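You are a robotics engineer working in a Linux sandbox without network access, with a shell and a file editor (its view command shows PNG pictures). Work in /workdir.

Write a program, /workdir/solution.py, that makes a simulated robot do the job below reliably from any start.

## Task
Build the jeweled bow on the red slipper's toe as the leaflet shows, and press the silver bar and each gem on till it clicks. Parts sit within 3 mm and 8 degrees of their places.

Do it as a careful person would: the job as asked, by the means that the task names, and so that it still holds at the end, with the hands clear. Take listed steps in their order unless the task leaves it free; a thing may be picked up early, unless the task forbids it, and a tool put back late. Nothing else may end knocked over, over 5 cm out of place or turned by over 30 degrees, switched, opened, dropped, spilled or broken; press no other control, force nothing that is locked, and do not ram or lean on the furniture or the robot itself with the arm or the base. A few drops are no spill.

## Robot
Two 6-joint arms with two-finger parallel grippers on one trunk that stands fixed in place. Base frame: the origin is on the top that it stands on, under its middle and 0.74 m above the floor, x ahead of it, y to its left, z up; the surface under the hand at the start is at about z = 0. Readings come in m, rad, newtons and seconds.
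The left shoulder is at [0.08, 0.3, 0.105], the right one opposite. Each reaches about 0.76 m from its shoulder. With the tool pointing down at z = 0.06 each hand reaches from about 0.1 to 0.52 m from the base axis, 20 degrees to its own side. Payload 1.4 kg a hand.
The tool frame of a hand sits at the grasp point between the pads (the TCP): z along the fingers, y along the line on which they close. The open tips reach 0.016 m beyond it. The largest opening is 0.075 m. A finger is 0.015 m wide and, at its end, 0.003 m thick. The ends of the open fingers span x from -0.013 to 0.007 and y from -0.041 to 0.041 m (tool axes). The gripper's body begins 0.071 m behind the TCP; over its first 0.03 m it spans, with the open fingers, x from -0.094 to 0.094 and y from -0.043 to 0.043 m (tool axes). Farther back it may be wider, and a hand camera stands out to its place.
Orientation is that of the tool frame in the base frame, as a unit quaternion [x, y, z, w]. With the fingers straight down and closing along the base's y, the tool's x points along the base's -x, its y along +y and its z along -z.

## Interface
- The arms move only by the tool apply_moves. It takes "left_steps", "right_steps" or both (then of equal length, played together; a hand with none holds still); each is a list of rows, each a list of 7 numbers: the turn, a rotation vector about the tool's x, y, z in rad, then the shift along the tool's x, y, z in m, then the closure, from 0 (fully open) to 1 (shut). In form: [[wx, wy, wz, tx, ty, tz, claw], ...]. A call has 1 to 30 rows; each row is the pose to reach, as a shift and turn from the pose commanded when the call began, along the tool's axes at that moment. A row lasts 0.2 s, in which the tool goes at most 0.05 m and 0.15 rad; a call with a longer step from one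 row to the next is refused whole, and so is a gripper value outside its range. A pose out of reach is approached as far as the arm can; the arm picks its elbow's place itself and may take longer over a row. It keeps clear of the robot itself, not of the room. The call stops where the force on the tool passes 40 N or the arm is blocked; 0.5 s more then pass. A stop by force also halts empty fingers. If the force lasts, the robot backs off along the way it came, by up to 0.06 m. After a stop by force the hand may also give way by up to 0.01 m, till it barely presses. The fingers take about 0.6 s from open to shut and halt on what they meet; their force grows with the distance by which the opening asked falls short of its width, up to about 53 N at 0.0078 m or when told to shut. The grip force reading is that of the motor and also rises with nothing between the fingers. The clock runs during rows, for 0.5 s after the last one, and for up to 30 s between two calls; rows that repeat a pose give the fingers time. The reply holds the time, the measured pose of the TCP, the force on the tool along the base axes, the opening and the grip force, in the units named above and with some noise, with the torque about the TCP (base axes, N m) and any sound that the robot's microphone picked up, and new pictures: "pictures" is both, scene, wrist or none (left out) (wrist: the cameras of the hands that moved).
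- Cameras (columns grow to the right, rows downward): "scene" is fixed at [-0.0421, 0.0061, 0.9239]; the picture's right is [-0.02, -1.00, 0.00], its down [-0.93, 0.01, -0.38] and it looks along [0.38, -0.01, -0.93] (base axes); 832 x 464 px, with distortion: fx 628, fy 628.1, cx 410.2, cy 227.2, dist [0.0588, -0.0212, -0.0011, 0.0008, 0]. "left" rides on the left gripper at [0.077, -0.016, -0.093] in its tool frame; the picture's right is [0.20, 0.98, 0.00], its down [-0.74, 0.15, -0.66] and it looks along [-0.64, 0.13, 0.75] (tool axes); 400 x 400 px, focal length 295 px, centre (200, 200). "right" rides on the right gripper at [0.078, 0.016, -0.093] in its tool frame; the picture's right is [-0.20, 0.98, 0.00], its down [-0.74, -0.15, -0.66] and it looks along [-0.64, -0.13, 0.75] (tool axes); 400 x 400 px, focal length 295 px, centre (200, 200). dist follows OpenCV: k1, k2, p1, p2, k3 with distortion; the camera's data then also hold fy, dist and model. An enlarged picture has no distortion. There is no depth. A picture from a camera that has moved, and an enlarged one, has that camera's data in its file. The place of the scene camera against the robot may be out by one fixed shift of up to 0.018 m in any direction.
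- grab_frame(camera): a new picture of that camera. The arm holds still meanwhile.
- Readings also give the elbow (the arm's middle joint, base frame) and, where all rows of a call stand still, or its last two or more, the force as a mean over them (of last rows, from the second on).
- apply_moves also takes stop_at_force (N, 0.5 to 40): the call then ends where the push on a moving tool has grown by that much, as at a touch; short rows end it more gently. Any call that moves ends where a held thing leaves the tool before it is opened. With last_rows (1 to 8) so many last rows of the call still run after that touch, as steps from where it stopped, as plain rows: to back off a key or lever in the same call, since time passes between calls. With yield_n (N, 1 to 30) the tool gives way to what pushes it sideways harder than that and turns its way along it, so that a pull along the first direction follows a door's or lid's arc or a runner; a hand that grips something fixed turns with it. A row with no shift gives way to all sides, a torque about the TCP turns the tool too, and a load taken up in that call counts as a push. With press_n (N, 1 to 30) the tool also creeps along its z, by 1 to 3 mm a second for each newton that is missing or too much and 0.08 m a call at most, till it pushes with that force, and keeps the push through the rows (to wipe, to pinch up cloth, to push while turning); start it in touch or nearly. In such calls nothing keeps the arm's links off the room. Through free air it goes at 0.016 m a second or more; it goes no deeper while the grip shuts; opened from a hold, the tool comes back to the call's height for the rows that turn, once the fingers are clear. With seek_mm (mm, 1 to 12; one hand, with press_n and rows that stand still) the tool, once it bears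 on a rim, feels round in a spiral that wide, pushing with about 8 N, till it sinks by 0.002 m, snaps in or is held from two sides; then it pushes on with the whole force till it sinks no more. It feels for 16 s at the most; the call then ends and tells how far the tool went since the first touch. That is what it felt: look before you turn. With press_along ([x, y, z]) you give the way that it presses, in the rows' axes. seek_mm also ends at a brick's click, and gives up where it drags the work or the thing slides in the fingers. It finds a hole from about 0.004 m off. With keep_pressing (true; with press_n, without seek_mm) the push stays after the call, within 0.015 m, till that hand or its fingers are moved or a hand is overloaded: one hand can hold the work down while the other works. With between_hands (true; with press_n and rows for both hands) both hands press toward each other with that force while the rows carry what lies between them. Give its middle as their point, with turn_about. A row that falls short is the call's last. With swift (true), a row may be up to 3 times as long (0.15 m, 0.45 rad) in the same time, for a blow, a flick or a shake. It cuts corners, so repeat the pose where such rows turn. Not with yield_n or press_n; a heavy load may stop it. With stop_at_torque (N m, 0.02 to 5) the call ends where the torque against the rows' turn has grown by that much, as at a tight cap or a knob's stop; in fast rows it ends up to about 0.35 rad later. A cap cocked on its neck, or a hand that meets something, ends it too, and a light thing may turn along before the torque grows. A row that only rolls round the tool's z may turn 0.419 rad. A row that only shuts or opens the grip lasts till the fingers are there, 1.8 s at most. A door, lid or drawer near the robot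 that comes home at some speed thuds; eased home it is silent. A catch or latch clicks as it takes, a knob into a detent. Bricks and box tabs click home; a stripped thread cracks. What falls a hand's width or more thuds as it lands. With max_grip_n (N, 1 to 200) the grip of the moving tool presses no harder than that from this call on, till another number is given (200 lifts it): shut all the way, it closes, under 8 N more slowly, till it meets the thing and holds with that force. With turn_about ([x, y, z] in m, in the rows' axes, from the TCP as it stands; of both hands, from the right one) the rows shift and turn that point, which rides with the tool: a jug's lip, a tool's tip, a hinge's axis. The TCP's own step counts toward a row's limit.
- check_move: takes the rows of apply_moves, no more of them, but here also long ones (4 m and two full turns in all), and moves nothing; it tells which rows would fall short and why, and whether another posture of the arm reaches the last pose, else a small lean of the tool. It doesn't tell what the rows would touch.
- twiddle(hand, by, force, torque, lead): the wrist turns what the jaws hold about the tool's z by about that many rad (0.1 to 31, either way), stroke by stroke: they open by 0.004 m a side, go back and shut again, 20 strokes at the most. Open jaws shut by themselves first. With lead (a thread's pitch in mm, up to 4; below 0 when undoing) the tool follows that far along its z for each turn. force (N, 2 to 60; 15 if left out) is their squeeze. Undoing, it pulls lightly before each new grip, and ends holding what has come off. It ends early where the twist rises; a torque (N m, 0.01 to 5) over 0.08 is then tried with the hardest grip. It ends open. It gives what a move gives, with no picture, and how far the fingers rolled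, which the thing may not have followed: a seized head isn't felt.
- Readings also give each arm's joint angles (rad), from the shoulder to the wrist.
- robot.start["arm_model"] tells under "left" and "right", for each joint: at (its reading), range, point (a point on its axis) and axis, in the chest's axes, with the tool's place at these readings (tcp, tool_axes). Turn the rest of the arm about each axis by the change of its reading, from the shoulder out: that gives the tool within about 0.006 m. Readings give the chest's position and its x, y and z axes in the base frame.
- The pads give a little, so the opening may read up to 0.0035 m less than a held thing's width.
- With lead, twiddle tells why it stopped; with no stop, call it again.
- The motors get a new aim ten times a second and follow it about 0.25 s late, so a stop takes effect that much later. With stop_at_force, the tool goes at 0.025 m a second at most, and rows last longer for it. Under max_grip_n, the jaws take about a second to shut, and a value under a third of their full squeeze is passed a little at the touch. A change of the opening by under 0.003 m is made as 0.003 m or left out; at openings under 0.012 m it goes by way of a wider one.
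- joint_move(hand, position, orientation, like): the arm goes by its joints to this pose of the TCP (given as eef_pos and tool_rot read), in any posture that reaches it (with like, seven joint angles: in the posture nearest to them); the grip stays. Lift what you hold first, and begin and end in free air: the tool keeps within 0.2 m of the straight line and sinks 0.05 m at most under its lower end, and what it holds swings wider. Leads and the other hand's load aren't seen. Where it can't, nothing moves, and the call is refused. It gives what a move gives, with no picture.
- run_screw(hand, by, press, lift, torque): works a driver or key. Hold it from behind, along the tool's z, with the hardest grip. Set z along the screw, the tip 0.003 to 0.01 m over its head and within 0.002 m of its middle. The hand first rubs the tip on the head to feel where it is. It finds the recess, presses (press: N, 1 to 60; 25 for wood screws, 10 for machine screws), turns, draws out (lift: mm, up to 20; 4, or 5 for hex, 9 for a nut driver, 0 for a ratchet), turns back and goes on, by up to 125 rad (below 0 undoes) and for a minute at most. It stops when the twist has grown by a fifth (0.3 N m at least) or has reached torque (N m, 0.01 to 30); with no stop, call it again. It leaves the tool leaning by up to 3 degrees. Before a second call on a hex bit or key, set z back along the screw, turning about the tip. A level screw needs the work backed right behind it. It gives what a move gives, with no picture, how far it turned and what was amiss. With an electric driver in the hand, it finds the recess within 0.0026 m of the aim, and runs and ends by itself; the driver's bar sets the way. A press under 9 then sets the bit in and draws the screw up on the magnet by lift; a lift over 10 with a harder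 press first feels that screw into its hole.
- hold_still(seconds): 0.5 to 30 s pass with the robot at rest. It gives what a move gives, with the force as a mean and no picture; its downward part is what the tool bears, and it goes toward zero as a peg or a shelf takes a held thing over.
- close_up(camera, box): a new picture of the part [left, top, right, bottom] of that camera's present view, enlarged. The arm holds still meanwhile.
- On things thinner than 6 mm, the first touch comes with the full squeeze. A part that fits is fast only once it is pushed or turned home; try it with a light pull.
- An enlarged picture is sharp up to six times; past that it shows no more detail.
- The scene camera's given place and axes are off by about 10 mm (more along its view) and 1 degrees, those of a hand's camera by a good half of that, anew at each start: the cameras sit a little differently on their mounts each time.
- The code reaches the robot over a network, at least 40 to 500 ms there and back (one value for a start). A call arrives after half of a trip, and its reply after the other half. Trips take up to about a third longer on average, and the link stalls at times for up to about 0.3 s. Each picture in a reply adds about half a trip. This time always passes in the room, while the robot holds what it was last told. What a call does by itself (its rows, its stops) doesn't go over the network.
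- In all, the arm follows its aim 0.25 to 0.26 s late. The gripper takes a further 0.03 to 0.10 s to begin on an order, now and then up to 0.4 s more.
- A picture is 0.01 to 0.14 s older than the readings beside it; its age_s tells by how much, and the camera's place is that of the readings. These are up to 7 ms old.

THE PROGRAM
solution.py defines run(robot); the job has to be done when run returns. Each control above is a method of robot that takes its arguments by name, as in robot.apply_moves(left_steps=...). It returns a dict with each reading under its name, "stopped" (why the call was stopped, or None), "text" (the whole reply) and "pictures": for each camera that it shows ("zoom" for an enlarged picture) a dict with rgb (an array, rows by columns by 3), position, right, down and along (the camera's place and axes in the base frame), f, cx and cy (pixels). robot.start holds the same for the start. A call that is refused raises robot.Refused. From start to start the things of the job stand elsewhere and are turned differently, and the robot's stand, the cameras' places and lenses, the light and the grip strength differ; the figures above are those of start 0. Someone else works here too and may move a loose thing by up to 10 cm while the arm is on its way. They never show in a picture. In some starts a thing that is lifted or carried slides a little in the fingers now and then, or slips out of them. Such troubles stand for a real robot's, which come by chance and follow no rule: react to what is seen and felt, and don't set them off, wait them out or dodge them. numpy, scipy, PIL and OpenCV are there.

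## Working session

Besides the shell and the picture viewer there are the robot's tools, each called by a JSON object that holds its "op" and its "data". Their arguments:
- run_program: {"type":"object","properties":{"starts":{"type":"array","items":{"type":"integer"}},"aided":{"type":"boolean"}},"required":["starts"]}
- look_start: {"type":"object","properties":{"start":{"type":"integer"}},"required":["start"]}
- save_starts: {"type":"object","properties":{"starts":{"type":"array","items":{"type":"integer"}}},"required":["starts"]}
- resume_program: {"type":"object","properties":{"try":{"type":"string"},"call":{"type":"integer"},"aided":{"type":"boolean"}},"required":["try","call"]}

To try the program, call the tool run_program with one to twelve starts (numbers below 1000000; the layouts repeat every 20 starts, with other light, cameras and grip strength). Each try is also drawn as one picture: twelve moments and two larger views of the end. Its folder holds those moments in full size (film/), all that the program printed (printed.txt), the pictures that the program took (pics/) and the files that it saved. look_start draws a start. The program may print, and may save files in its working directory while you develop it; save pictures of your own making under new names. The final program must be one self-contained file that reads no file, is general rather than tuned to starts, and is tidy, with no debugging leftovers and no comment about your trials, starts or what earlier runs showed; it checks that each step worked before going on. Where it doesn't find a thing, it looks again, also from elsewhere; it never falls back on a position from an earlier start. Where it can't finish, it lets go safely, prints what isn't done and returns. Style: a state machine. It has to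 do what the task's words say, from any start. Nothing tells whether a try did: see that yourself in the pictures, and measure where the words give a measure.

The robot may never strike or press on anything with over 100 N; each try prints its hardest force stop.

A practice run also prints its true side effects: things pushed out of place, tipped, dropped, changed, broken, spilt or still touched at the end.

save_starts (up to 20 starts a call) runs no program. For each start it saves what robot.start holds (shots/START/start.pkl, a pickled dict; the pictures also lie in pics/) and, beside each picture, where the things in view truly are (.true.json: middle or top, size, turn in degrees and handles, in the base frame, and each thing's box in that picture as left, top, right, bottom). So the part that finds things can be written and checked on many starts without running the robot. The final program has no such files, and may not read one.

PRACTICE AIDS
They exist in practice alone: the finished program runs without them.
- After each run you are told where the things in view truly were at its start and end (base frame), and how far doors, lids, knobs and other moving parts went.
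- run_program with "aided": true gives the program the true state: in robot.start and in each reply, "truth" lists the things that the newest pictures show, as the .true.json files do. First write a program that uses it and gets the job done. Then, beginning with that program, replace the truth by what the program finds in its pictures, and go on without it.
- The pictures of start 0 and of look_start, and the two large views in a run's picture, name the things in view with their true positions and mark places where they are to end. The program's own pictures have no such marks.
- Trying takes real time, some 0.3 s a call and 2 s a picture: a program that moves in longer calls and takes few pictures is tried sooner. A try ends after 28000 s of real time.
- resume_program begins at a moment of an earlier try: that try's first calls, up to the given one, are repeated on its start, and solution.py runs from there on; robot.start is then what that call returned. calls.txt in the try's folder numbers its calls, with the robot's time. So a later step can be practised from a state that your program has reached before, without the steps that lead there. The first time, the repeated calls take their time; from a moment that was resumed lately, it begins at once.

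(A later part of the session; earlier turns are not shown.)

```bash
cd /workdir && cat src/f_world.py src/h_see.py
```

```text
# ---------------------------------------------------------------- what is where

class Trouble(Exception):
    """A step did not work as it should."""


class Kind:
    """A sort of part: its shape, colour and area from above, in how many turns it fits its seat, how far
    it goes down once it has met its pins or socket, and the forces to try if it has to click there."""

    def __init__(self, name, shape, paint, area, turns, depth, pushes=()):
        self.name, self.shape, self.paint, self.area = name, shape, paint, area * MM ** 2
        self.turns, self.depth, self.pushes, self.clicks = turns, depth * MM, pushes, bool(pushes)
        self.gem = name.endswith("gem")
        self.symmetries = np.array([flat(0, 0, 0, 2 * np.pi * k / turns) for k in range(turns)])


RIBBON = Kind("ribbon", ribbon_shape(), "blue", 2100, 1, 22)
LARGE_BOW = Kind("large bow", bow_shape(13, 60, 29, 7, "red"), "red", 4500, 2, 17)
SMALL_BOW = Kind("small bow", bow_shape(12, 50, 20, 6, "gold"), "gold", 2900, 2, 10)
BAR = Kind("silver bar", bar_shape(), "silver", 1800, 2, 4, (12, 19, 26, 33))
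RED_GEM = Kind("red gem", square_gem_shape(), "red", 208, 4, 2.5, (12, 19, 26))
GREEN_GEM = Kind("green gem", round_gem_shape(7, "green"), "green", 182, 12, 2.5, (12, 19, 26))
BLUE_GEM = Kind("blue gem", round_gem_shape(6.5, "blue"), "blue", 169, 12, 2.5, (12, 19, 26))

# The leaflet's steps: the part, and its seat across and above the slipper's plate in mm.
STEPS = [(RIBBON, 0, 0), (LARGE_BOW, 0, 5), (SMALL_BOW, 0, 12), (BAR, 0, 18), (RED_GEM, 0, 23.5),
         (GREEN_GEM, 19.4, 23.5), (GREEN_GEM, -19.4, 23.5), (BLUE_GEM, 37.2, 23.5), (BLUE_GEM, -37.2, 23.5)]


class Thing:
    """A part. T is its pose in the board's frame, or None while it is held or lost. `sure` tells
    whether that pose was measured from near by, `plain` whether beyond doubt, and `level` whether it
    lies flat on what bears it; `sights` were taken of it there, and `tried` are the hands' poses that
    were to take it."""

    def __init__(self, kind, T=None):
        self.kind, self.shape, self.seated, self.tried = kind, kind.shape, False, []
        self.guess(T)
        self.level = True

    def middle(self):
        return carry(self.T, self.shape.middle)

    def guess(self, T):
        self.T, self.sure, self.plain, self.level, self.sights = T, False, False, False, []


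class World:
    """Everything but the robot, in the board's frame: x toward the heel, z up from the table.
    It begins with the kit as its holders lay it out. `base` is where the robot stands, and `doubt`
    how far off that may be."""

    def __init__(self):
        self.base, self.doubt = np.eye(4), 0.0
        self.plate = flat(-0.062, 0, 0.062)
        self.leaflet = flat(0.15, 0)
        self.things = [Thing(RIBBON, flat(-0.045, 0.125, 0.02)), Thing(LARGE_BOW, flat(0.065, 0.19, 0.02)),
                       Thing(SMALL_BOW, flat(0.075, -0.19, 0.02)), Thing(BAR, flat(-0.05, 0.22, 0.02, np.pi / 2))]
        self.things += [Thing(kind) for kind, _, _ in STEPS if kind.gem]

    def fixed(self):
        return [(BOARD, np.eye(4)), (TABLE, np.eye(4))]

    def stack(self, without=()):
        seated = [(t.shape, t.T) for t in self.things if t.seated and t not in without]
        return [(SLIPPER, self.plate), (INSOLE, self.plate)] + seated

    def loose(self, without=()):
        return [(t.shape, t.T) for t in self.things if t.T is not None and not t.seated and t not in without]

    def scene(self, without=()):
        return self.fixed() + self.stack(without) + self.loose(without) + [(LEAFLET, self.leaflet)]

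    def move_stack(self, plate):
        for thing in self.things:
            if thing.seated:
                thing.T = plate @ inv(self.plate) @ thing.T
        self.plate = plate

    def seat(self, step_number):
        _, across, above = STEPS[step_number]
        return self.plate @ flat(0, across * MM, above * MM)

    def clearance(self, X, radius, without=()):
        """How near the balls at X (any number of sets of them) come to anything."""
        scene = self.scene(without) + [(LEAFLET, self.leaflet @ flat(0, y)) for y in (-0.18, 0.18)]
        gaps = np.min([shape.distance(carry(inv(T), X.reshape(-1, 3))) for shape, T in scene], 0)
        return (gaps.reshape(X.shape[:-1]) - radius).min(-1)

    def floor(self, X, below=0.1, scene=None):
        """The height of the table, the board or else of these things at these points, looking down
        from the height `below`."""
        eyes = np.atleast_2d(X) * [1, 1, 0] + UP * below
        drops = [shape.cast(carry(inv(T), eyes), -T[2:3, :3])[0] for shape, T in scene or self.fixed()]
        return below - np.min(drops, 0)

    def in_slipper(self, thing):
        """Whether this is a gem that lies on the insole."""
        return thing.kind.gem and INSOLE.distance(carry(inv(self.plate), [thing.middle()]))[0] < 0.0075

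    def support(self, thing):
        """The height at which a flat part would lie if it were level, and whether it would stay so."""
        X = grid(*[np.arange(-0.06, 0.061, 0.002)] * 2, [0.0048])
        X = carry(thing.T, X[thing.shape.distance(X) < 0])
        heights = self.floor(X, X[:, 2].max() + 0.015, self.scene([thing]))
        reach = (X[heights > heights.max() - 0.0005] - X.mean(0))[:, :2] @ COMPASS.T
        return heights.max(), reach.max(0).min() > 0.002

# ---------------------------------------------------------------- measuring the parts

def colouring(view, paint):
    """For each pixel, how strongly it has the paint's colour: plainly from 1 on."""
    r, g, b = np.moveaxis(view.features(1.0)[..., :3], 2, 0)
    return {"red": (r - np.maximum(g, b)) / 0.33, "green": (g - np.maximum(r, b)) / 0.14,
            "blue": (b - np.maximum(r, g)) / 0.12, "gold": (g - b) / 0.27 * (np.abs(r - g - 0.11) < 0.11)}[paint]


def cover(view, scene, grow):
    """The pixels that these things, in the camera's frame, cover when grown by some metres."""
    mask = np.zeros(view.rgb.shape[:2], np.uint8)
    for shape, T in scene:
        for corners in shape.corners:
            C = carry(T, corners)
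            pairs = (C[:, None] + np.linspace(0, 1, 9)[:, None, None, None] * (C - C[:, None])).reshape(-1, 3)
            C = C if C[:, 2].min() > 0.02 else pairs[pairs[:, 2] > 0.02]
            if len(C):
                uv = view.project(C)[:, None] + COMPASS[::4] * (view.f * grow / C[:, 2, None, None])
                hull = cv2.convexHull(np.clip(uv, -2e4, 2e4).reshape(-1, 2).astype(np.int32))
                cv2.fillConvexPoly(mask, hull, 1)
    return mask > 0


def strangers(view, T, world, paint, without=(), grow=0.003):
    """The pixels of a colour that no known thing explains; the board's frame is at T."""
    alike = {"red": [(SLIPPER, T @ world.plate)], "blue": [(POST, T @ world.base)]}
    explained = cover(view, alike.get(paint, []), grow)
    for thing in sorted(world.things, key=lambda t: t.seated):
        if thing.T is not None and thing not in without:
            if thing.kind.paint == paint:
                explained |= cover(view, [(thing.shape, T @ thing.T)], grow)
            elif thing.seated:
                explained &= ~cover(view, [(thing.shape, T @ thing.T)], 0)
    drawings = [(LEAFLET, T @ world.leaflet @ flat(0.014, y, 0.02)) for y in (-0.2, 0, 0.2)]
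    return (colouring(view, paint) > 1) & ~explained & ~cover(view, drawings, 0)


def patches(mask):
    count, labels = cv2.connectedComponents(cv2.morphologyEx(mask.astype(np.uint8), cv2.MORPH_OPEN,
                                                             np.ones((2, 2), np.uint8)))
    found = np.argwhere(labels)
    order = labels[tuple(found.T)]
    return [found[order == k, ::-1].astype(float) for k in range(1, count)]


def spot(view, T, world, kind, without=(), anywhere=False, hand=()):
    """Poses in which things of a kind seem to lie, but for the known ones; the likeliest first. Unless
    they may be anywhere, the slipper is passed over."""
    if kind is BAR:
        return spot_bar(view, T, world, without, hand)
    ground, stack = ([(shape, T @ P) for shape, P in scene] for scene in (world.fixed(), world.stack()))
    found = []
    for uv in patches(strangers(view, T, world, kind.paint, without)):
        ray = view.rays(uv.mean(0))
        low, high = (cast(scene, ray[None])[0][0] for scene in (ground, stack))
        down = -(ray @ T[:3, 2])
        if np.isfinite(low) and down > 0.05:
            depth = min(low, high) - 0.006 / down
            X = carry(inv(T), ray * depth)
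            size = len(uv) * (depth / view.f) ** 2 / kind.area
            ahead, aside, _ = carry(inv(world.leaflet), X)
            within = abs(X[0]) < 0.32 and abs(X[1]) < 0.5 and (ahead < 0.002 or abs(aside) > 0.23)
            if (0.25 if kind.gem else 0.13) < size < 3 and within and (anywhere or low < high):
                found.append((abs(np.log(size)) + (high < low), frame(None, X - kind.shape.middle)))
    return [P for _, P in sorted(found, key=lambda item: item[0])]


def spot_bar(view, T, world, without, hand):
    """Level poses in which the bar fits what is colourless but not plain; the likeliest first."""
    xs, ys, near = (np.arange(-r, r + MM, 2 * MM) for r in (0.26, 0.44, 0.06))
    spots = grid(xs, ys, [0.02]).reshape(len(xs), len(ys), 3)
    X = carry(T, spots)
    uv = view.project(X)
    known = cover(view, [(shape, T @ P) for shape, P in world.scene(without)[2:]] + list(hand), 0.004)
    clear = view.holds(uv, 2) & (X[..., 2] > 0.05) & (X[..., 2] < view.f * 2 * MM)
    clear &= sample(np.float32(known), uv) == 0
    features = sample(view.features(0.7), uv)
    plain = cv2.medianBlur(np.uint8(np.clip(features[..., 3] - 4, 0, 2.8) * 90), 31) / 90 + 4
    edges = np.hypot(*np.gradient(features[..., 3])) / 0.08 + np.abs(features[..., 3] - plain) / 0.5
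    sign = np.float32(np.minimum(edges, 1) * (np.ptp(features[..., :3], axis=2) < 0.1) * clear)
    yaws, scores = np.arange(0, 180, 5) * DEG, []
    for yaw in yaws:
        gap = BAR.shape.distance(grid(near, near, [0.0048]) @ rot(UP * yaw)).reshape(len(near), -1)
        inside, around = gap < 0.001, (gap > 0.004) & (gap < 0.01)
        scores.append(cv2.filter2D(sign, -1, inside / inside.sum() - around / around.sum()))
    score, yaw, found = np.max(scores, 0), yaws[np.argmax(scores, 0)], []
    while len(found) < 3 and score.max() > 0.3:
        best = np.unravel_index(score.argmax(), score.shape)
        found.append(frame(rot(UP * yaw[best]), spots[best] - UP * 0.004))
        score[np.linalg.norm(spots - spots[best], axis=2) < 0.04] = 0
    return found


class Blot:
    """The colour of a flat part in a picture, in which the board's frame is at T. Each pixel votes for or
    against the part being there, and less so where glare or something else may hide it."""

    def __init__(self, view, T, world, thing, hand):
        self.view, self.T, self.shape = view, T, thing.shape
        X, own, self.size = carry(T, thing.middle()), np.zeros(view.rgb.shape[:2], np.uint8), 300
        for uv in patches(strangers(view, T, world, thing.kind.paint, [thing], 0.0015) & ~cover(view, hand, 0)):
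            if np.linalg.norm(uv - view.project(X), axis=1).min() < 0.06 * view.f / X[2]:
                own[tuple(uv[:, ::-1].astype(int).T)] = 1
                self.size = max(self.size, len(uv))
        votes = np.clip((colouring(view, thing.kind.paint) - 0.6) / 0.4, -1, 1)
        votes = np.where(votes > 0, votes * cv2.dilate(own, np.ones((3, 3))), votes * (view.rgb.max(2) < 250))
        votes *= np.where(cover(view, [(shape, T @ P) for shape, P in world.stack()], 0) & (votes < 0), 0.6, 1)
        votes = np.float32(votes * ~cover(view, hand, 0.001))
        self.votes = {n: cv2.resize(votes, None, fx=1 / n, fy=1 / n, interpolation=cv2.INTER_AREA) for n in (1, 2, 4)}

    def count(self, poses, coarse):
        """The votes that the part gathers in each pose."""
        C, votes = self.T @ poses, self.votes[coarse]
        pieces = [self.view.project(X @ C[:, :3, :3].transpose(0, 2, 1) + C[:, None, :3, 3])
                  for X in self.shape.corners]
        pieces = [np.int32(np.clip((uv + 0.5) / coarse - 0.5, -999, 999) * 16) for uv in pieces]
        counts = []
        for outlines in zip(*pieces):
            mask = np.zeros_like(votes)
            for uv in outlines:
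                cv2.fillConvexPoly(mask, cv2.convexHull(uv), 1, shift=4)
            counts.append(np.sum(mask * votes))
        return np.array(counts) * coarse ** 2


def match(blots, poses, coarse=1):
    """How well a flat part covers its colour in each pose: about 1 at best."""
    return np.sum([blot.count(poses, coarse) for blot in blots], 0) / sum(blot.size for blot in blots)


def part_pose(thing, blots):
    """The pose, at any tilt, in which a flat part covers its colour best in these pictures, and how well.
    It is found by many climbs from random poses."""
    rng, middle = np.random.default_rng(0), thing.shape.middle
    toward = unit(inv(blots[-1].T)[:3, 3] - thing.middle())
    R = Rotation.from_quat(rng.standard_normal((4000, 4))).as_matrix()
    X = thing.middle() + rng.normal(0, 0.008, (4000, 3)) + np.outer(rng.normal(0, 0.015, 4000), toward)
    R[:200], X[0] = thing.T[:3, :3], thing.middle()
    score = match(blots, frames(R, X - R @ middle), 4)
    for climbers, guesses, coarse, strides in ((100, 15, 4, (16, 14, 12, 10, 8, 6)), (12, 40, 2, (8, 6, 5, 4, 3, 3)),
                                              (1, 80, 1, (4, 3, 2, 2, 1, 1, 0.5))):
        best = np.argsort(-score)[:climbers]
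        R, X = R[best], X[best]
        for stride in strides:
            x = rng.normal(0, stride, (climbers, guesses, 7)) * np.linspace(0, 1, guesses)[:, None]
            R = rot(x[..., :3].reshape(-1, 3) * DEG) @ np.repeat(R, guesses, 0)
            X = (X[:, None] + (0.4 * x[..., 3:6] + x[..., 6:] * toward) * MM).reshape(-1, 3)
            score = match(blots, frames(R, X - R @ middle), coarse)
            best = score.reshape(climbers, guesses).argmax(1) + guesses * np.arange(climbers)
            R, X, score = R[best], X[best], score[best]
    R = R[0] if R[0, 2, 2] > 0 else R[0] * [1, -1, -1]
    return frame(R, X[0] - R @ middle), score[0]


class Sight:
    """A gem's patch `uv` in a picture, in which the board's frame is at T: how far it reaches in each
    direction, and points on the edges between its facets with their normals."""

    def __init__(self, view, T, uv, scale):
        self.view, self.T, self.scale, self.reach = view, T, scale, (uv @ COMPASS.T).max(0)
        inside = cv2.fillConvexPoly(np.zeros(view.rgb.shape[:2], np.uint8), cv2.convexHull(uv.astype(np.int32)), 1)
        inside = cv2.distanceTransform(inside, cv2.DIST_L2, 3) > 0.6 * scale
        dy, dx = np.gradient(view.features(0.16 * scale)[..., 3])
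        grain = np.median(np.hypot(dx, dy)[inside]) + 1e-5
        edges = cv2.Canny(*(np.int16(np.clip(20 * d / grain, -2e4, 2e4)) for d in (dx, dy)), 80, 140, L2gradient=True)
        rows, columns = np.nonzero((edges > 0) & inside)
        some = np.random.default_rng(0).permutation(len(rows))[:120]
        self.points = np.c_[columns, rows][some].astype(float)
        self.normals = unit(np.c_[dx[rows, columns], dy[rows, columns]][some])

    def outline_misses(self, shape, middle, turns):
        """For each turn of the shape about its middle: the shift in mm that fits it best to the patch,
        and how far off it is then. Facets that are seen aslant lose their colour."""
        corners_of = np.abs(shape.planes[:, :3] @ shape.points.T + shape.planes[:, 3:]) < 1e-6
        shown = (unit(inv(self.T)[:3, 3] - middle) @ turns @ shape.planes[:, :3].T > 0.28) @ corners_of
        uv = self.view.project(carry(self.T, middle + (shape.points - shape.middle) @ turns.transpose(0, 2, 1)))
        misses = (self.reach - (uv @ COMPASS.T - 1e3 * ~shown[..., None]).max(1)) / self.scale
        free = np.c_[COMPASS, np.ones(len(COMPASS))]
        shifts = misses @ np.linalg.pinv(free).T
        return shifts[:, :2], np.log1p(((misses - shifts @ free.T) / 0.35) ** 2).mean(1)

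    def facet_misses(self, shape, middle, turns, shifts):
        """For each turn and shift, the share of the edges in the picture that the shape lacks."""
        ends = self.view.project(carry(self.T, middle + np.einsum("tij,eaj->teai", turns, shape.ends - shape.middle)))
        facing = np.einsum("ti,efi->tef", unit(inv(self.T)[:3, 3] - middle) @ turns, shape.faces).min(2) > 0
        run = (ends[:, :, 1] - ends[:, :, 0]) / self.scale
        along, half = unit(run), np.linalg.norm(run, axis=2)[..., None] / 2
        centre, points = ends.mean(2) / self.scale + shifts[:, None], self.points.T / self.scale
        across = along[..., ::-1] * [1, -1]
        aside, beyond = (np.abs(d @ points - np.sum(d * centre, 2)[..., None]) for d in (across, along))
        gaps = aside ** 2 + np.maximum(beyond - half, 0) ** 2 + (1.2 * along @ self.normals.T) ** 2
        gaps = np.where(facing[..., None], gaps, 9).min(1)
        return np.sum(gaps / (gaps + 0.35 ** 2), 1) / (len(self.points) + 10)


def gem_sight(view, T, world, gem):
    """The sight of a gem that lies near its supposed place, or None."""
    X = carry(T, gem.middle())
    scale = MM * view.f / X[2]
    mask = strangers(view, T, world, gem.kind.paint, [gem], grow=0.001).astype(np.uint8)
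    disc = lambda mm: cv2.getStructuringElement(cv2.MORPH_ELLIPSE, (2 * int(mm * scale / 2) + 1,) * 2)
    mask = cv2.morphologyEx(cv2.morphologyEx(mask, cv2.MORPH_OPEN, disc(0.5)), cv2.MORPH_CLOSE, disc(3))
    area = gem.kind.area * (scale / MM) ** 2
    found = [uv for uv in patches(mask) if 0.5 < len(uv) / area < 1.9 and view.holds(uv, 2).all()]
    if found:
        return Sight(view, T, min(found, key=lambda uv: np.linalg.norm(uv.mean(0) - view.project(X))), scale)


def gem_turns(kind):
    """Ways in which a gem may be turned, their tilts in degrees, and how unlikely each is to last."""
    period, facets = 360 / kind.turns, np.arange(0, 90, 10) if kind is RED_GEM else [0, 15]
    angles = [grid([0], [0, 180], np.arange(0, period, 2.5)), grid(np.arange(0, 360, 3), [90], [period / 2 % 45])]
    angles += [grid(np.linspace(0, 360, int(44 * np.sin(t * DEG)) + 1, endpoint=False), [t], facets)
               for t in np.arange(7.5, 180, 7.5)]
    unlikely = 0.1 * np.repeat(np.arange(len(angles)) > 1, [len(a) for a in angles])
    angles = np.vstack(angles)
    return Rotation.from_euler("ZYZ", angles, degrees=True).as_matrix(), angles[:, 1], unlikely


def gem_pose(world, gem, sights):
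    """The pose that fits the sights of a gem best, how badly (about 0.3 for a good fit), and by how much
    it leads any other tilt."""
    shape, middle, scene = gem.shape, gem.middle(), world.scene([gem])
    turns, tilts, cost = gem_turns(gem.kind)
    for _ in range(2):
        shifts, misses = zip(*(sight.outline_misses(shape, middle, turns) for sight in sights))
        rough = cost + 0.6 * np.mean(misses, 0)
        keep = np.concatenate([np.flatnonzero(tilts == t)[np.argsort(rough[tilts == t])[:12 if t % 90 else 30]]
                               for t in np.unique(tilts)])
        turns, tilts, cost, shifts = turns[keep], tilts[keep], cost[keep], np.array(shifts)[:, keep]
        total = rough[keep] + np.mean([s.facet_misses(shape, middle, turns, d) for s, d in zip(sights, shifts)], 0)
        best = total.argmin()
        X = middle + (shape.points - shape.middle) @ turns[best].T
        foot = X[X[:, 2] < X[:, 2].min() + 0.0012].mean(0)
        rows, pulls = [0.2 * UP], [0.2 * (world.floor(foot, middle[2] + 0.012, scene)[0] - X[:, 2].min())]
        for sight, shift in zip(sights, shifts[:, best]):
            X = carry(sight.T, middle)
            rows += list(np.c_[np.eye(2), -X[:2] / X[2]] @ sight.T[:3, :3])
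            pulls += list(shift * MM)
        middle = middle + np.linalg.lstsq(np.array(rows), np.array(pulls), rcond=None)[0]
    lead = total[np.abs(tilts - tilts[best]) > 25].min() - total[best]
    return frame(turns[best], middle - turns[best] @ shape.middle), total[best], lead


def rest_on_floor(world, gem):
    """Sets a gem that lies flat on one of its faces exactly on the floor; tells whether it does."""
    X = carry(gem.T, gem.shape.points)
    floor = world.floor(X[X[:, 2] < X[:, 2].min() + 0.0012], X[:, 2].max(), world.scene([gem]))
    gap = X[:, 2].min() - floor.max()
    level = abs(wrap(tilt_of(gem.T), np.pi / 2)) < 2 * DEG and abs(gap) < 0.0022
    if level or -0.003 < gap < 0:
        gem.T = shifted(gem.T, -UP * gap)
    return level


def about(point, turn, shift, axes=np.eye(4)):
    """A prior whose turns are about `point` and whose directions are those of `axes`, both given
    in the frame of the thing."""
    return adjoint(frame(axes[:3, :3], point)) @ spread(turn, shift)


def framed(arm, view, thing):
    """An enlarged picture of a thing."""
    T = inv(arm.mount) @ arm.grip if thing is arm.held else inv(arm.camera()) @ thing.T
    return arm.close_up(view, carry(T, thing.shape.points), 2.2 if thing.kind.gem else 1.25)


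def see_thing(arm, near, thing, turn, shift):
    """Measures a thing that lies about where it is thought to; the errors allowed are along the
    board's axes. Returns the fit, in the board's frame."""
    camera = arm.camera()
    prior = about(thing.shape.middle, turn, shift, inv(thing.T))
    fit = measure(near, inv(camera) @ thing.T, prior, [(thing.shape, np.eye(4))], arm.around([thing]))
    fit.T = camera @ fit.T
    return fit


def hunt_bar(arm, view, bar):
    """The pose, level or tilted, in which the bar's outline matches the picture best."""
    fits, middle = [], frame(None, bar.shape.middle)
    for T in [bar.T] + spot_bar(view, inv(arm.camera()), arm.world, [bar], arm.hand()):
        for tilt in np.array([(0, 0, 0), (22, 0, 0), (-22, 0, 0), (0, 22, 0), (0, -22, 0)]) * DEG:
            bar.T = T @ middle @ frame(rot(tilt), UP * 0.01 * tilt.any()) @ inv(middle)
            fits.append(see_thing(arm, view, bar, (9, 9, 7), 6))
            if fits[-1].merit > 0.8:
                return fits[-1].T
    return max(fits, key=lambda fit: fit.merit).T


def hunt_part(arm, view, thing):
    """The pose in which a coloured flat part matches this picture and those before, unless it has moved."""
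    T = inv(arm.camera())
    spots = spot(view, T, arm.world, thing.kind, [thing], True)
    if spots and not (thing.sights and thing.plain):
        thing.T = shifted(thing.T, carry(spots[0], thing.shape.middle) - thing.middle())
    thing.sights = thing.sights[-2:] + [Blot(view, T, arm.world, thing, arm.hand())]
    pose, score = part_pose(thing, thing.sights)
    if score < 0.7 and len(thing.sights) > 1:
        alone = part_pose(thing, thing.sights[-1:])
        if alone[1] > score + 0.25:
            pose, thing.sights = alone[0], thing.sights[-1:]
    return pose


def see_part(arm, view, thing):
    """Measures a loose flat part wherever it lies in the picture; tells whether it was found."""
    near, before = framed(arm, view, thing), thing.T
    if thing.level:
        fit = see_thing(arm, near, thing, (0.1, 0.1, 2), (2, 2, 0.1))
        if fit.merit > 0.6:
            thing.T, thing.plain = fit.T, True
            thing.level = arm.world.support(thing)[1]
            return True
    thing.T = (hunt_bar if thing.kind is BAR else hunt_part)(arm, view, thing)
    near = near if apart(before, thing.T)[0] < 0.008 else framed(arm, view, thing)
    fits = [Fit(thing.T), see_thing(arm, near, thing, 4, 2)]
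    height, steady = arm.world.support(thing)
    if steady and tilt_of(fits[1].T) < 12 * DEG:
        thing.T = flat(*fits[1].T[:2, 3], height, yaw_of(fits[1].T))
        fits.append(see_thing(arm, near, thing, (0.1, 0.1, 2), (3, 3, 0.1)))
    merits = [fit.merit for fit in fits]
    if thing.kind is not BAR:
        merits = match(thing.sights, np.array([fit.T for fit in fits])) - 0.15
    best = np.argmax(merits + np.array([0, 0.05, 0.1][:len(fits)]))
    thing.T, thing.level, thing.plain = fits[best].T, best == 2 and fits[2].merit > 0.45, merits[best] > 0.6
    return merits[best] > 0.45


def hidden(arm, thing):
    """The share of a thing that other things hide from the hand's camera."""
    X = carry(thing.T, thing.shape.points)
    X = carry(inv(arm.camera()), X[X[:, 2] > X[:, 2].min() + 0.002])
    return (cast(arm.around([thing]), unit(X))[0] < np.linalg.norm(X, axis=1) - 0.002).mean()


def line_of_sight(T, X):
    """Points that look like X to a camera in which the board's frame is at T, a little above and below X."""
    ray = X - inv(T)[:3, 3]
    return X + np.outer(np.linspace(-0.015, 0.015, 21), ray / ray[2])


def follow_gem(world, gem, T, X):
    """Takes a gem to X, where it seems to lie, or to where this line of sight crosses the last one.
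    Tells whether it could as well lie at another height, as it may by the board's edge."""
    line = line_of_sight(T, X)
    if not gem.sights:
        gem.guess(shifted(gem.T, X - gem.middle()))
    elif cdist(line, [gem.middle()]).min() > 0.0055:
        gaps = cdist(line, line_of_sight(gem.sights[-1].T, gem.middle())).min(1)
        if gaps.min() < 0.003:
            gem.T = shifted(gem.T, line[gaps.argmin()] - gem.middle())
        else:
            gem.guess(shifted(gem.T, X - gem.middle()))
    lying = np.abs(line[:, 2] - world.floor(line) - 0.0065) < 0.002
    return np.any(np.abs(line[lying, 2] - X[2]) > 0.008)


def see_gem(arm, view, gem):
    """Measures a loose gem wherever it lies in the picture; tells whether it was found. On the insole it
    runs into its mirror image, so only its place is taken."""
    world, T = arm.world, inv(arm.camera())
    places = [carry(P, gem.shape.middle) for P in spot(view, T, world, gem.kind, [gem], True)]
    if not places:
        return False
    doubtful = follow_gem(world, gem, T, min(places, key=lambda X: np.linalg.norm(X - gem.middle())))
    if world.in_slipper(gem):
        gem.T = flat(*(gem.middle() - gem.shape.middle))
        return True
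    near, miss = framed(arm, view, gem), np.inf
    sight = None if gem.sure and hidden(arm, gem) else gem_sight(near, T, world, gem)
    if sight:
        gem.sights = gem.sights[-1:] + [sight]
        gem.T, miss, lead = gem_pose(world, gem, gem.sights)
        if miss > 0.6 and len(gem.sights) > 1:
            alone = gem_pose(world, gem, [sight])
            if alone[1] < miss - 0.15:
                gem.sights, (gem.T, miss, lead) = [sight], alone
        gem.plain = miss < 0.6 and lead > 0.15 and (len(gem.sights) > 1 or not doubtful)
    gem.level = rest_on_floor(world, gem)
    tip, sink = (0.1, 0.1) if gem.level else (3, 0.7)
    fit = see_thing(arm, near, gem, (tip, tip, 3), (1, 1, sink))
    if fit.share > 0.55:
        gem.T = fit.T
    return fit.share > 0.55 or miss < 0.8


def see_held(arm, near, turn, shift):
    """Measures how the held thing sits in the hand; the errors allowed are along the tool's axes."""
    thing, T = arm.held, inv(arm.mount) @ arm.grip
    prior = about(carry(inv(arm.grip), [0, 0, TIP - 0.003]), turn, shift, inv(arm.grip))
    if thing.kind.turns > 4:
        prior = np.c_[prior, [0, 0, 8 * DEG, 0, 0, 0]]
    fit = measure(near, T, prior, [(thing.shape, np.eye(4))], arm.around()[:-1])
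    fit.T = arm.mount @ fit.T
    return fit


def in_place(arm, view, gem):
    """Whether a gem's colour shows where it should be."""
    place = cover(view, [(gem.shape, inv(arm.camera()) @ gem.T)], 0)
    return np.sum(place & (colouring(view, gem.kind.paint) > 1)) > 0.2 * place.sum()


def crown(world):
    """The uppermost things on the slipper that are fast to one another."""
    seated = [t for t in world.things if t.seated]
    return [t for t in seated if t.kind.clicks] or seated[-1:]


def see_stack(arm, near, top, turn, shift):
    """Measures where the slipper stands by these things on it. Returns the plate's fit."""
    world, camera = arm.world, arm.camera()
    parts = [(t.shape, inv(world.plate) @ t.T) for t in top] or [(SLIPPER, np.eye(4))]
    others = [(shape, T) for shape, T in arm.around(top) if top or shape is not SLIPPER]
    droop, edge = 7 * any(t.kind is RIBBON for t in top), frame(None, (-0.0108, 0, 0))
    T = inv(camera) @ world.plate @ edge @ step([0, -droop * DEG, 0, 0, 0, 0]) @ inv(edge)
    fit = measure(near, T, about(edge[:3, 3], (0.1, 0.1 + droop / 2, turn), (shift, shift, 0.1)), parts, others)
    plate = camera @ fit.T
    fit.T = flat(*carry(plate, UP * 0.0025)[:2], world.plate[2, 3], yaw_of(plate))
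    return fit
```

```bash
cd /workdir && cat src/d_track.py && cat dev/hook.py && cat dev/t28.py && cat dev/lib.py
```

```text
# ---------------------------------------------------------------- measuring outlines

class View:
    """A picture; `pose` is where the robot says that its camera is."""

    def __init__(self, picture):
        self.rgb = np.asarray(picture["rgb"], np.float32)
        self.f = float(picture["f"])
        self.centre = np.array([picture["cx"], picture["cy"]], float) - 0.5
        self.size = np.array(self.rgb.shape[1::-1])
        axes = np.array([picture["right"], picture["down"], picture["along"]], float).T
        self.pose = frame(rot(rotvec(axes)), picture["position"])
        self.level = float(np.median(self.rgb))
        self.set_white(np.ones(3))

    def set_white(self, white):
        self.white, self.cache = white, {}

    def features(self, blur):
        """Shares of red, green and blue and the logarithm of the brightness."""
        if blur not in self.cache:
            c = cv2.GaussianBlur(self.rgb, (0, 0), blur) / self.white.astype(np.float32) + 5
            total = c.sum(2, keepdims=True)
            self.cache[blur] = np.dstack([c / total, np.log(total)])
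        return self.cache[blur]

    def project(self, X):
        return self.centre + self.f * X[..., :2] / np.maximum(X[..., 2:], 1e-6)

    def rays(self, uv):
        uv = np.asarray(uv, float)
        return np.concatenate([(uv - self.centre) / self.f, np.ones(uv.shape[:-1] + (1,))], -1)

    def holds(self, uv, border=0):
        return np.all((uv >= border) & (uv <= self.size - 1 - border), -1)


def sample(image, uv):
    uv = uv.astype(np.float32)
    return cv2.remap(image, uv[..., 0], uv[..., 1], cv2.INTER_LINEAR, borderMode=cv2.BORDER_REPLICATE)


def cast(scene, rays):
    """First hits of camera rays on a list of (shape, pose in the camera's frame)."""
    depth, paint = np.full(len(rays), np.inf), np.full(len(rays), PAINT["other"])
    for shape, T in scene:
        t, p = shape.cast(inv(T)[:3, 3], rays @ T[:3, :3])
        nearer = t < depth
        depth[nearer], paint[nearer] = t[nearer], p[nearer]
    return depth, paint


def contrast_table():
    """For each pair of paints: how the features should step, how they are weighed, and
    whether the step may go either way."""
    n = len(TINT)
    change, weight, either = np.zeros((n, n, 4)), np.zeros((n, n, 4)), np.zeros((n, n), bool)
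    change[..., :3] = TINT[:, None] - TINT[None]
    weight[np.linalg.norm(change, axis=2) > 0.08, :3] = 1

    def by_brightness(a, b, amount, tint=0.0):
        for i, j, s in ((PAINT[a], PAINT[b], 1), (PAINT[b], PAINT[a], -1)):
            change[i, j, 3], weight[i, j] = s * amount, (tint, tint, tint, 0.2)

    for name in ("board", "pad", "wood", "paper", "other", "silver"):
        by_brightness("finger", name, -0.8)
    by_brightness("pad", "board", 0.18, tint=1.0)
    by_brightness("silver", "board", 0.2)
    by_brightness("silver", "pad", 0.2)
    for name in ("board", "pad"):
        either[PAINT["silver"], PAINT[name]] = either[PAINT[name], PAINT["silver"]] = True
    for name in TINTS:
        if name != "finger":
            weight[PAINT["other"], PAINT[name]] = weight[PAINT[name], PAINT["other"]] = 0
    return change, weight, either


CHANGE, WEIGHT, EITHER = contrast_table()
TINT_GAP = np.linalg.norm(TINT[:, None] - TINT[None], axis=2)


class Outline:
    """Points on the visible outline of `parts`, (shape, pose in the frame T) each."""

    def __init__(self, view, T, parts, others, count=250, gap=3.0):
        scene = [(s, T @ P) for s, P in parts] + list(others)
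        ends, out, paint, sides = [], [], [], []
        for shape, P in parts:
            C = T @ P
            slant = np.einsum("efk,ek->ef", shape.faces, unit(inv(C)[:3, 3] - shape.ends[:, 0]))
            low, high = slant.min(1), slant.max(1)
            crease = shape.glossy & (low > 0) & (low < 0.36) & (high > 0.36)
            rim = crease | (low <= 0) & (high > 0.14 * shape.glossy)
            spans = np.take_along_axis(shape.spans, slant.argsort(1), 1)
            sides.append((spans * np.c_[low * crease, high * (high < 0.45) * shape.glossy])[rim])
            ends.append(carry(C, shape.ends[rim]))
            out.append(shape.faces[rim].sum(1) @ C[:3, :3].T)
            paint.append(shape.paint[shape.owner[rim]])
        ends, out, paint, sides = map(np.concatenate, (ends, out, paint, sides))
        uv = view.project(ends)
        length = np.linalg.norm(uv[:, 1] - uv[:, 0], axis=1)
        seen = (ends[..., 2].min(1) > 0.02) & view.holds(uv.mean(1), -length[:, None] / 2)
        run = np.r_[0, np.cumsum(length * seen)]
        spacing = max(2.0, run[-1] / (3 * count))
        at = np.arange(spacing / 2, run[-1], spacing)
        e = np.searchsorted(run, at, side="right") - 1
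        X = ends[e, 0] + ((at - run[e]) / length[e])[:, None] * (ends[e, 1] - ends[e, 0])
        along = unit(uv[e, 1] - uv[e, 0])
        n = np.c_[along[:, 1], -along[:, 0]]
        plane = np.cross(ends[e, 0], ends[e, 1])
        n *= np.sign(np.sum(plane[:, :2] * n, 1) * np.sum(plane * out[e], 1))[:, None]
        u, inner = view.project(X), paint[e]
        keep = view.holds(u, 4)
        X, u, n, inner = X[keep], u[keep], n[keep], inner[keep]
        sides = sides[e][keep] * view.f / X[:, 2:]
        beyond = u + 1.1 * sides[:, :1] * n
        depth, found = cast(scene, view.rays(np.vstack([u - gap * n, u - 0.1 * n, beyond + 0.1 * n, beyond + gap * n])))
        depth, found = depth.reshape(4, -1), found.reshape(4, -1)
        outer = found[3]
        keep = ((found[0] == inner) & (depth[1] > X[:, 2] - 0.004) & (depth[2] > X[:, 2] - 0.0005)
                & (found[2] != inner) & (TINT_GAP[found[2], outer] < 0.08) & WEIGHT[inner, outer].any(1))
        keep = np.flatnonzero(keep)
        keep = keep[np.linspace(0, len(keep) - 1, min(len(keep), count)).astype(int)]
        self.view = view
        self.X, self.u, self.n = carry(inv(T), X[keep]), u[keep], n[keep]
        self.inner, self.outer = inner[keep], outer[keep]
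        self.leeway = np.where(sides[keep].max(1) > 3, 0.6 * sides[keep].max(1), np.inf)
        self.weight = WEIGHT[self.inner, self.outer]
        self.change = CHANGE[self.inner, self.outer] * self.weight

    def jacobian(self, T):
        """The points in the picture, and how they move with a small step of the frame T."""
        C = carry(T, self.X)
        D = np.zeros((len(C), 2, 3))
        D[:, 0, 0] = D[:, 1, 1] = 1
        D[:, :, 2] = -C[:, :2] / C[:, 2:]
        D = (D * (self.view.f / C[:, 2])[:, None, None]) @ T[:3, :3]
        return self.view.project(C), np.concatenate([np.cross(self.X[:, None], D), D], 2)

    def likeness(self, jump):
        """How well steps in the features (points by guesses by 4) match: about 1 if they do."""
        size = np.linalg.norm(self.change, axis=1)[:, None]
        jump = jump * self.weight[:, None] / size[..., None]
        share = np.einsum("ptk,pk->pt", jump, self.change / size)
        astray = np.sqrt(np.maximum(np.sum(jump * jump, 2) - share ** 2, 0))
        either = EITHER[self.inner, self.outer][:, None]
        return np.where(either, np.abs(share), share) - 1.2 * astray

    def snap(self, reach):
        """Finds each point's edge in the picture, within `reach` px along its normal."""
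        view, w = self.view, 6
        s = np.arange(-2 * int(reach + 1) - w - 6, 2 * int(reach + 1) + w + 7) / 2
        uv = self.u[:, None] + s[:, None] * self.n[:, None]
        total = np.cumsum(sample(view.features(0.6), uv), 1)
        jump = (total[:, w:-w - 1] - total[:, :-2 * w - 1] - total[:, 2 * w + 1:] + total[:, w + 1:-w]) / w
        where = s[w + 1:-w]
        like = self.likeness(jump) * view.holds(uv[:, w + 1:-w], 2)
        peak = np.zeros_like(like, bool)
        peak[:, 5:-5] = (like[:, 5:-5] >= like[:, 4:-6]) & (like[:, 5:-5] >= like[:, 6:-4])
        merit = np.minimum(like, 1.0) * peak * (np.abs(where) < self.leeway[:, None]) / (1 + (where / reach) ** 2)
        best, rows = merit.argmax(1), np.arange(len(merit))
        self.found = merit[rows, best] > 0.18
        a, b = TINT[self.inner], TINT[self.outer]
        swap = (np.linalg.norm(a - 1 / 3, axis=1) < np.linalg.norm(b - 1 / 3, axis=1))[:, None]
        plain = unit(np.where(swap, a, b))
        channel = (a - b) - plain * np.sum((a - b) * plain, 1, keepdims=True)
        channel = np.where(self.weight[:, 3:] > 0, np.sign(jump[rows, best, 3:]), channel)
        level = np.einsum("psk,pk->ps", sample(view.rgb, uv) / view.white, channel)
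        near = np.clip(best, 5, len(where) - 6)[:, None] + w + 1 + np.arange(-4, 5)
        slope = np.maximum(level[rows[:, None], near - 1] - level[rows[:, None], near + 1], 1e-6) ** 2
        self.edge = self.u + self.n * (np.sum(slope * s[near], 1) / slope.sum(1))[:, None]
        glare = sample(view.rgb, self.u[:, None] + np.array([[-3], [3]]) * self.n[:, None]).min(2).max(1) > 248
        self.excused = np.isfinite(self.leeway) | glare & (self.weight[:, 3] > 0) | (self.inner == PAINT["pad"])


class Fit:
    """A measured pose: the share of the outline and the number of its points that were found, and
    the information that they give on a step of the pose."""

    def __init__(self, T, share=0.0, points=0, information=np.zeros((6, 6))):
        self.T, self.share, self.points, self.information = T, share, points, information
        self.merit = share - 12 / max(points, 1)


def spread(turn, shift):
    """The prior of a pose: columns are its independent errors, from sizes in degrees and mm."""
    return np.diag(np.r_[np.broadcast_to(turn, 3) * DEG, np.broadcast_to(shift, 3) * MM])


def search(view, T, prior, parts, others):
    """The error within the prior at which the outline matches best, by shrinking random guesses."""
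    rng = np.random.default_rng(0)
    z, scatter = np.zeros(prior.shape[1]), np.eye(prior.shape[1]) * 1.2
    for _ in range(7):
        P = T @ step(prior @ z)
        line = Outline(view, P, parts, others, count=140)
        if len(line.X) < 8:
            break
        J = line.jacobian(P)[1] @ prior
        size = np.sqrt(np.mean(np.sum(np.einsum("pk,pkz->pz", line.n, J @ scatter) ** 2, 1)))
        if size < 1.5:
            break
        guesses = rng.standard_normal((900, len(z))) @ scatter.T
        guesses[0] = 0
        uv = line.u[:, None] + np.einsum("pkz,tz->ptk", J, guesses)
        blur = 1.0 if size < 6 else 2.0 if size < 14 else 3.5
        image, across = view.features(blur), line.n[:, None] * (1 + 1.4 * blur)
        like = line.likeness(sample(image, uv - across) - sample(image, uv + across))
        score = np.mean(np.clip(like, 0, 0.8) * view.holds(uv), 0) - 0.002 * np.sum((z + guesses) ** 2, 1)
        best = guesses[np.argsort(-score)[:25]]
        z = z + best[0]
        around = best - best[0]
        scatter = np.linalg.cholesky(0.5 * around.T @ around / len(best) + 0.03 * scatter @ scatter.T)
    return z


def measure(view, T, prior, parts, others=(), wide=True):
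    """Fits the pose T (in the camera's frame) that carries `parts` to a picture. Blur may swell or
    shrink a whole outline a little; that is fitted along and then dropped."""
    z = search(view, T, prior, parts, others) if wide else np.zeros(prior.shape[1])
    P, swell = T @ step(prior @ z), 0.0
    for reach in (7, 4, 3):
        line = Outline(view, P, parts, others)
        if not len(line.X):
            return Fit(T)
        line.snap(reach)
        for loose in (0.5 * reach, 0.3 * reach, 0.9, 0.9):
            u, J = line.jacobian(P)
            scale = MM * view.f / carry(P, line.X)[:, 2]
            J = np.c_[np.einsum("pk,pkx->px", line.n, J), np.hypot(0.25, 0.08 * scale)]
            miss, noise = np.sum(line.n * (line.edge - u), 1), np.hypot(0.4, 0.06 * scale)
            left = miss - swell * J[:, 6]
            good = line.found & (np.abs(left) < 3 * noise)
            weight = line.found / (1 + (left / (2 * noise * loose)) ** 2) ** 2 / noise ** 2
            weight *= min(1.0, 50 / max(line.found.sum(), 1))
            information, pull = np.diag([0.0] * 6 + [1]) + J.T @ (J * weight[:, None]), J.T @ (weight * miss)
            swell, share = pull[6] / information[6, 6], information[:6, 6] / information[6, 6]
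            information, pull = information[:6, :6] - np.outer(share, information[6, :6]), pull[:6] - share * pull[6]
            z = z + np.linalg.solve(prior.T @ information @ prior + np.eye(len(z)), prior.T @ pull - z)
            P = T @ step(prior @ z)
    missing = np.sum(~good * (1 - 0.75 * line.excused))
    return Fit(P, good.sum() / max(good.sum() + missing, 1), good.sum(), information)


# ---- dev hooks
import pickle, time, sys, traceback
from PIL import Image
np.set_printoptions(precision=2,suppress=True,linewidth=200)
LOG=[]; COUNT=[0]; OUT=open('trace.txt','w'); JOB=[None]; TRUTH={}; NCALL=[0]; NOW=[0]; NPIC=[0]
def say(*a):
    print(*a,file=OUT,flush=True)
def pose(x,y,z,yaw=0,lean=0,roll=0):
    return flat(x,y,z,yaw*DEG)@frame(DOWN)@step([roll*DEG,lean*DEG,0,0,0,0])
def vec(T):
    x=unstep(T); return np.r_[x[3:]*1e3,x[:3]/DEG]
def dv(A,B):
    return np.r_[(A[:3,3]-B[:3,3])*1e3,rotvec(A[:3,:3]@B[:3,:3].T)/DEG]
def save():
    pickle.dump(LOG,open('log.pkl','wb')); pickle.dump(MEAS,open('meas.pkl','wb')); pickle.dump(SIGHTS,open('sights.pkl','wb'))
def overlay(fit,tag):
    ims=[]
    for l in LINE[-1:]:
        l.miss=np.sum(l.n*(l.edge-l.jacobian(LAST[3])[0]),1); l.good=l.found&(np.abs(l.miss)<1.5)
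        im=cv2.resize(np.clip(l.view.rgb,0,255).astype(np.uint8),None,fx=1.5,fy=1.5,interpolation=cv2.INTER_CUBIC)
        for p,g in zip(l.edge-l.n*l.miss[:,None],l.good): cv2.circle(im,tuple(np.round((p+.5)*1.5-.5).astype(int)),1,(0,255,0) if g else (255,0,255),-1)
        ims.append(im)
    COUNT[0]+=1; keep_measure(tag)
    if not ims: ims=[np.clip(LAST[1][0].rgb,0,255).astype(np.uint8)]
    Image.fromarray(np.hstack(ims)).save('o%03d_%s.jpg'%(COUNT[0],tag),quality=85)
    return COUNT[0]
_measure=measure
LAST=[None]
LINE=[]; _snap=Outline.snap
def snap(self,r): _snap(self,r); LINE[:]=[self]
Outline.snap=snap
_read=Arm.read
def read(self,reply): _read(self,reply); self.force=np.array(reply[self.side+'_wrist_force'])
Arm.read=read
def measure(*a,**k):
    LINE.clear(); f=_measure(*a,**k); LAST[0]=f; LAST[1:]=[a,k,f.T.copy()]; return f
NAMES={id(v):k for k,v in dict(INSOLE=INSOLE,BOARD=BOARD,TABLE=TABLE,SLIPPER=SLIPPER,LEAFLET=LEAFLET,PALM=PALM,F0=FINGERS[0],F1=FINGERS[1],RIBBON=RIBBON.shape,LARGE_BOW=LARGE_BOW.shape,SMALL_BOW=SMALL_BOW.shape,BAR=BAR.shape,RED_GEM=RED_GEM.shape,GREEN_GEM=GREEN_GEM.shape,BLUE_GEM=BLUE_GEM.shape).items()}
MEAS={}; SIGHTS=[]
def keep_measure(tag):
    a,k,out=LAST[1:]; nm=lambda L:[(NAMES[id(s)],T) for s,T in L]
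    MEAS[COUNT[0]]=dict(tag=tag,views=[dict(rgb=v.rgb.astype(np.uint8),f=v.f,centre=v.centre,white=v.white) for v in a[:1]],T=a[1],prior=a[2],parts=nm(a[3]),others=nm(a[4]) if len(a)>4 else [],k=k,out=out,
        cams={x.side:x.camera() for x in JOB[0].arms},things=[(t.T,t.sure,t.seated) for t in JOB[0].world.things],plate=JOB[0].world.plate,leaflet=JOB[0].world.leaflet)
_look=Arm.look
def look(self,*a,**k):
    before=self.pose(); v=_look(self,*a,**k); f=LAST[0]; after=self.pose()
    say('   look o%03d %s %.2f %d'%(overlay(f,'look'),self.side,f.share,f.points),'moved',dv(after,before),'' if v.located else 'NOT LOCATED')
    return v
Arm.look=look
_see_thing=see_thing
_hunt_part=hunt_part; HUNT=[0]
def hunt_part(*a):
    t=time.process_time(); T=_hunt_part(*a); th=a[2]; say('   hunt',len(th.sights),'%.2f'%match(th.sights,T[None])[0],carry(T,th.shape.middle)*1e3,'z',T[:3,2],'%.1fs'%(time.process_time()-t)); return T
_hunt_bar=hunt_bar
def hunt_bar(*a):
    HUNT[0]=1; t=time.process_time(); T=_hunt_bar(*a); HUNT[0]=0; say('   hunt bar',vec(T),'%.1fs'%(time.process_time()-t)); return T
def see_thing(arm,view,thing,*a,**k):
    f=_see_thing(arm,view,thing,*a,**k)
    if HUNT[0]: return f
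    say('   thing o%03d %s %.2f %d'%(overlay(f,'thing'),thing.kind.name,f.share,f.points),'moved',dv(f.T,thing.T),'at',carry(f.T,thing.shape.middle)*1e3,'tilt %.0f yaw %.0f'%(tilt_of(f.T)/DEG,yaw_of(f.T)/DEG)); return f
_see_held=see_held
def see_held(arm,*a,**k):
    f=_see_held(arm,*a,**k); say('   held o%03d %.2f %d'%(overlay(f,'held'),f.share,f.points),'moved',dv(f.T,arm.grip),'at',f.T[:3,3]*1e3); return f
_see_stack=see_stack
def see_stack(arm,*a,**k):
    f=_see_stack(arm,*a,**k); say('   stack o%03d %.2f %d'%(overlay(f,'stack'),f.share,f.points),'plate',vec(f.T)[[0,1,5]]); return f
_gem_pose=gem_pose
def gem_pose(world,gem,sights):
    SIGHTS.append(dict(n=NCALL[0],kind=gem.kind.name,T=gem.T,sights=[(dict(f=s.view.f,centre=s.view.centre,rgb=s.view.rgb.astype(np.uint8),white=s.view.white),s.T,s.reach) for s in sights[-1:]]))
    T,miss,lead=_gem_pose(world,gem,sights); say('   gem_pose',gem.kind.name,len(sights),'mid',carry(T,gem.shape.middle)*1e3,'tilt %.0f'%(tilt_of(T)/DEG),'az %.0f'%(np.arctan2(T[1,2],T[0,2])/DEG),'miss %.2f lead %.2f'%(miss,lead)); return T,miss,lead
_plan_move=plan_move
def plan_move(world,arms,thing,seat):
    t=time.process_time(); p=_plan_move(world,arms,thing,seat); T=thing.T@p.grasp.T
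    say('   plan %s cost %.1f'%(p.arm.side,p.cost),'tool x',T[:3,0],'z',T[:3,2],'open %.0f'%(p.grasp.opening*1e3),'seat x %s'%(seat@p.turn@p.grasp.T)[:3,0] if p.rest is None else 'rest %s tilt %.0f'%(p.rest[:3,3]*1e3,tilt_of(p.rest)/DEG),'%.1fs'%(time.process_time()-t)); return p
def _wrap_move(name):
    f=getattr(Arm,name)
    def g(self,T,*a,**k):
        r=f(self,T,*a,**k); say('   %s #%d %s to'%(name,NCALL[0],self.side[0]),T[:3,3]*1e3,'off',dv(self.pose(),T),'F',self.force,'w %.1f'%(self.width*1e3),r['stopped'] or ''); return r
    setattr(Arm,name,g)
for _n in ('travel','line','settle'): _wrap_move(_n)
_play=Arm.play; PRESSING=[None]
def play(self,*a,**k):
    r=_play(self,*a,**k)
    if PRESSING[0] is not None: say('     push #%d'%NCALL[0],dv(self.pose(),PRESSING[0]),'F',self.force,'w %.1f'%(self.width*1e3),r['stopped'] or '',r.get('heard') or '')
    elif r.get('heard') or r['stopped']: say('   #%d HEARD'%NCALL[0],r.get('heard'),'STOPPED',r['stopped'],'w %.1f'%(self.width*1e3))
    return r
Arm.play=play
_press=Arm.press
def press(self,*a):
    PRESSING[0]=self.pose()
    try: return _press(self,*a)
    finally: PRESSING[0]=None
Arm.press=press
_feel=Arm.feel
def feel(self,T,X):
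    _feel(self,T,X); say('   feel #%d'%NCALL[0],dv(self.pose(),T),'F',self.force)
Arm.feel=feel
_notice=Job.notice
def notice(self,*a,**k):
    before=[t.T is None for t in self.world.things]; _notice(self,*a,**k)
    for t,b in zip(self.world.things,before):
        if b and t.T is not None: say('   noticed',t.kind.name,t.middle()*1e3)
Job.notice=notice
class Spy:
    def __init__(self,robot): self._r=robot; self.start=robot.start; self.Refused=robot.Refused
    def __getattr__(self,name):
        f=getattr(self._r,name)
        def g(**k):
            NCALL[0]+=1
            r=f(**k); e=dict(call=name,args=k,n=NCALL[0],reply={a:b for a,b in r.items() if a!='pictures'})
            J=JOB[0]; NOW[0]=r.get('t',NOW[0]); NPIC[0]+=len(r.get('pictures') or {})
            if J and J.arms: e['aim']={a.side:a.aim for a in J.arms}
            LOG.append(e)
            if r.get('pictures'): e['pictures']={c:dict(p,rgb=cv2.imencode('.png',np.asarray(p['rgb'],np.uint8)[...,::-1],[cv2.IMWRITE_PNG_COMPRESSION,1])[1].tobytes()) for c,p in r['pictures'].items()}
            if 'short' in r.get('text',''): say('   #%d SHORT'%NCALL[0],[l for l in r['text'].split('\n') if 'short' in l])
            return r
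        return g
def _wrap_state(name):
    f=getattr(Job,name)
    def g(self,*a,**k):
        if name not in('choose','advance'): say('%s step %d #%d t %.0f'%(name.upper(),self.step,NCALL[0],NOW[0]))
        try: return f(self,*a,**k)
        except Exception as e:
            say('  !!',repr(e))
            if not isinstance(e,Trouble): say(traceback.format_exc())
            raise
    g.__name__=name
    setattr(Job,name,g)
for _n in 'survey inspect choose search locate think approach pick set_down bring align insert lower press examine retry release check tamp advance review recover finish'.split():
    if hasattr(Job,_n): _wrap_state(_n)
def run(robot):
    J=JOB[0]=Job(Spy(robot)); t0=time.time(); pickle.dump(dict(robot.start),open('start.pkl','wb'))
    try: J.run()
    finally:
        for t in J.world.things: say(t.kind.name,t.seated,None if t.T is None else t.middle()*1e3)
        say('END step',J.step,'calls',NCALL[0],'pics',NPIC[0],'t',NOW[0],'cpu %.0f'%time.process_time(),'real %.0f'%(time.time()-t0)); save()
_shunning=shunning
def shunning(arm,T,*a):
    P=_shunning(arm,T,*a)
    if apart(P,T)[0]>1e-5: say('   shun',dv(P,T)[:3])
    return P
import sys; sys.path.insert(0,'/workdir/dev')
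from replay import *
G=load(); J=replay(sys.argv[1],int(sys.argv[2]),G); print('step',J.step,G['NCALL'])
import glob,sys,json,pickle,os
for _f in sorted(glob.glob('/workdir/src/*.py')): exec(compile(open(_f).read(),_f,'exec'))
np.set_printoptions(precision=4,suppress=True,linewidth=200)
def load_start(s): return pickle.load(open(f'/workdir/shots/{s}/start.pkl','rb'))
from PIL import Image
def load_view(path):
    j=json.load(open(path.replace('.png','.json'))); j['rgb']=np.array(Image.open(path).convert('RGB')); return View(j)
def draw(view,lines=(),scale=2,extra=()):
    im=cv2.resize(np.clip(view.rgb,0,255).astype(np.uint8),None,fx=scale,fy=scale,interpolation=cv2.INTER_CUBIC)
    for l in lines:
        if l.view is not view: continue
        good=getattr(l,'good',np.ones(len(l.u),bool))
        u=l.u if not hasattr(l,'miss') else l.edge-l.n*l.miss[:,None]
        for p,g in zip(u,good): cv2.circle(im,tuple(np.round((p+.5)*scale-.5).astype(int)),1,(0,255,0) if g else (255,0,255),-1)
    for p in extra: cv2.circle(im,tuple(np.round((np.array(p)+.5)*scale-.5).astype(int)),2,(0,255,255),-1)
    return im
def sheet(ims,cols,out='v.png',labels=None):
    H=max(i.shape[0] for i in ims); W=max(i.shape[1] for i in ims)
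    M=np.zeros((H*((len(ims)+cols-1)//cols),W*cols,3),np.uint8)
    for k,i in enumerate(ims):
        i=np.ascontiguousarray(i)
        if labels: cv2.putText(i,str(labels[k]),(3,14),0,.5,(255,0,255),1)
        M[(k//cols)*H:(k//cols)*H+i.shape[0],(k%cols)*W:(k%cols)*W+i.shape[1]]=i
    Image.fromarray(M).save(out)
def wire(im,view,shape,T,scale=2,col=(0,255,255)):
    for X in shape.corners:
        h=ConvexHull(X); C=carry(T,X)
        if C[:,2].min()<0.01: continue
        uv=(view.project(C)+.5)*scale-.5; eye=inv(T)[:3,3]
        fr=h.equations[:,:3]@eye+h.equations[:,3]>0
        for i,o in enumerate(h.neighbors):
            for c,j in enumerate(o):
                if j>i and (fr[i] or fr[j]) and h.equations[i,:3]@h.equations[j,:3]<.9999:
                    a,b=uv[np.delete(h.simplices[i],c)]
                    cv2.line(im,tuple((a*16).astype(int)),tuple((b*16).astype(int)),col,1,cv2.LINE_AA,4)
    return im
```

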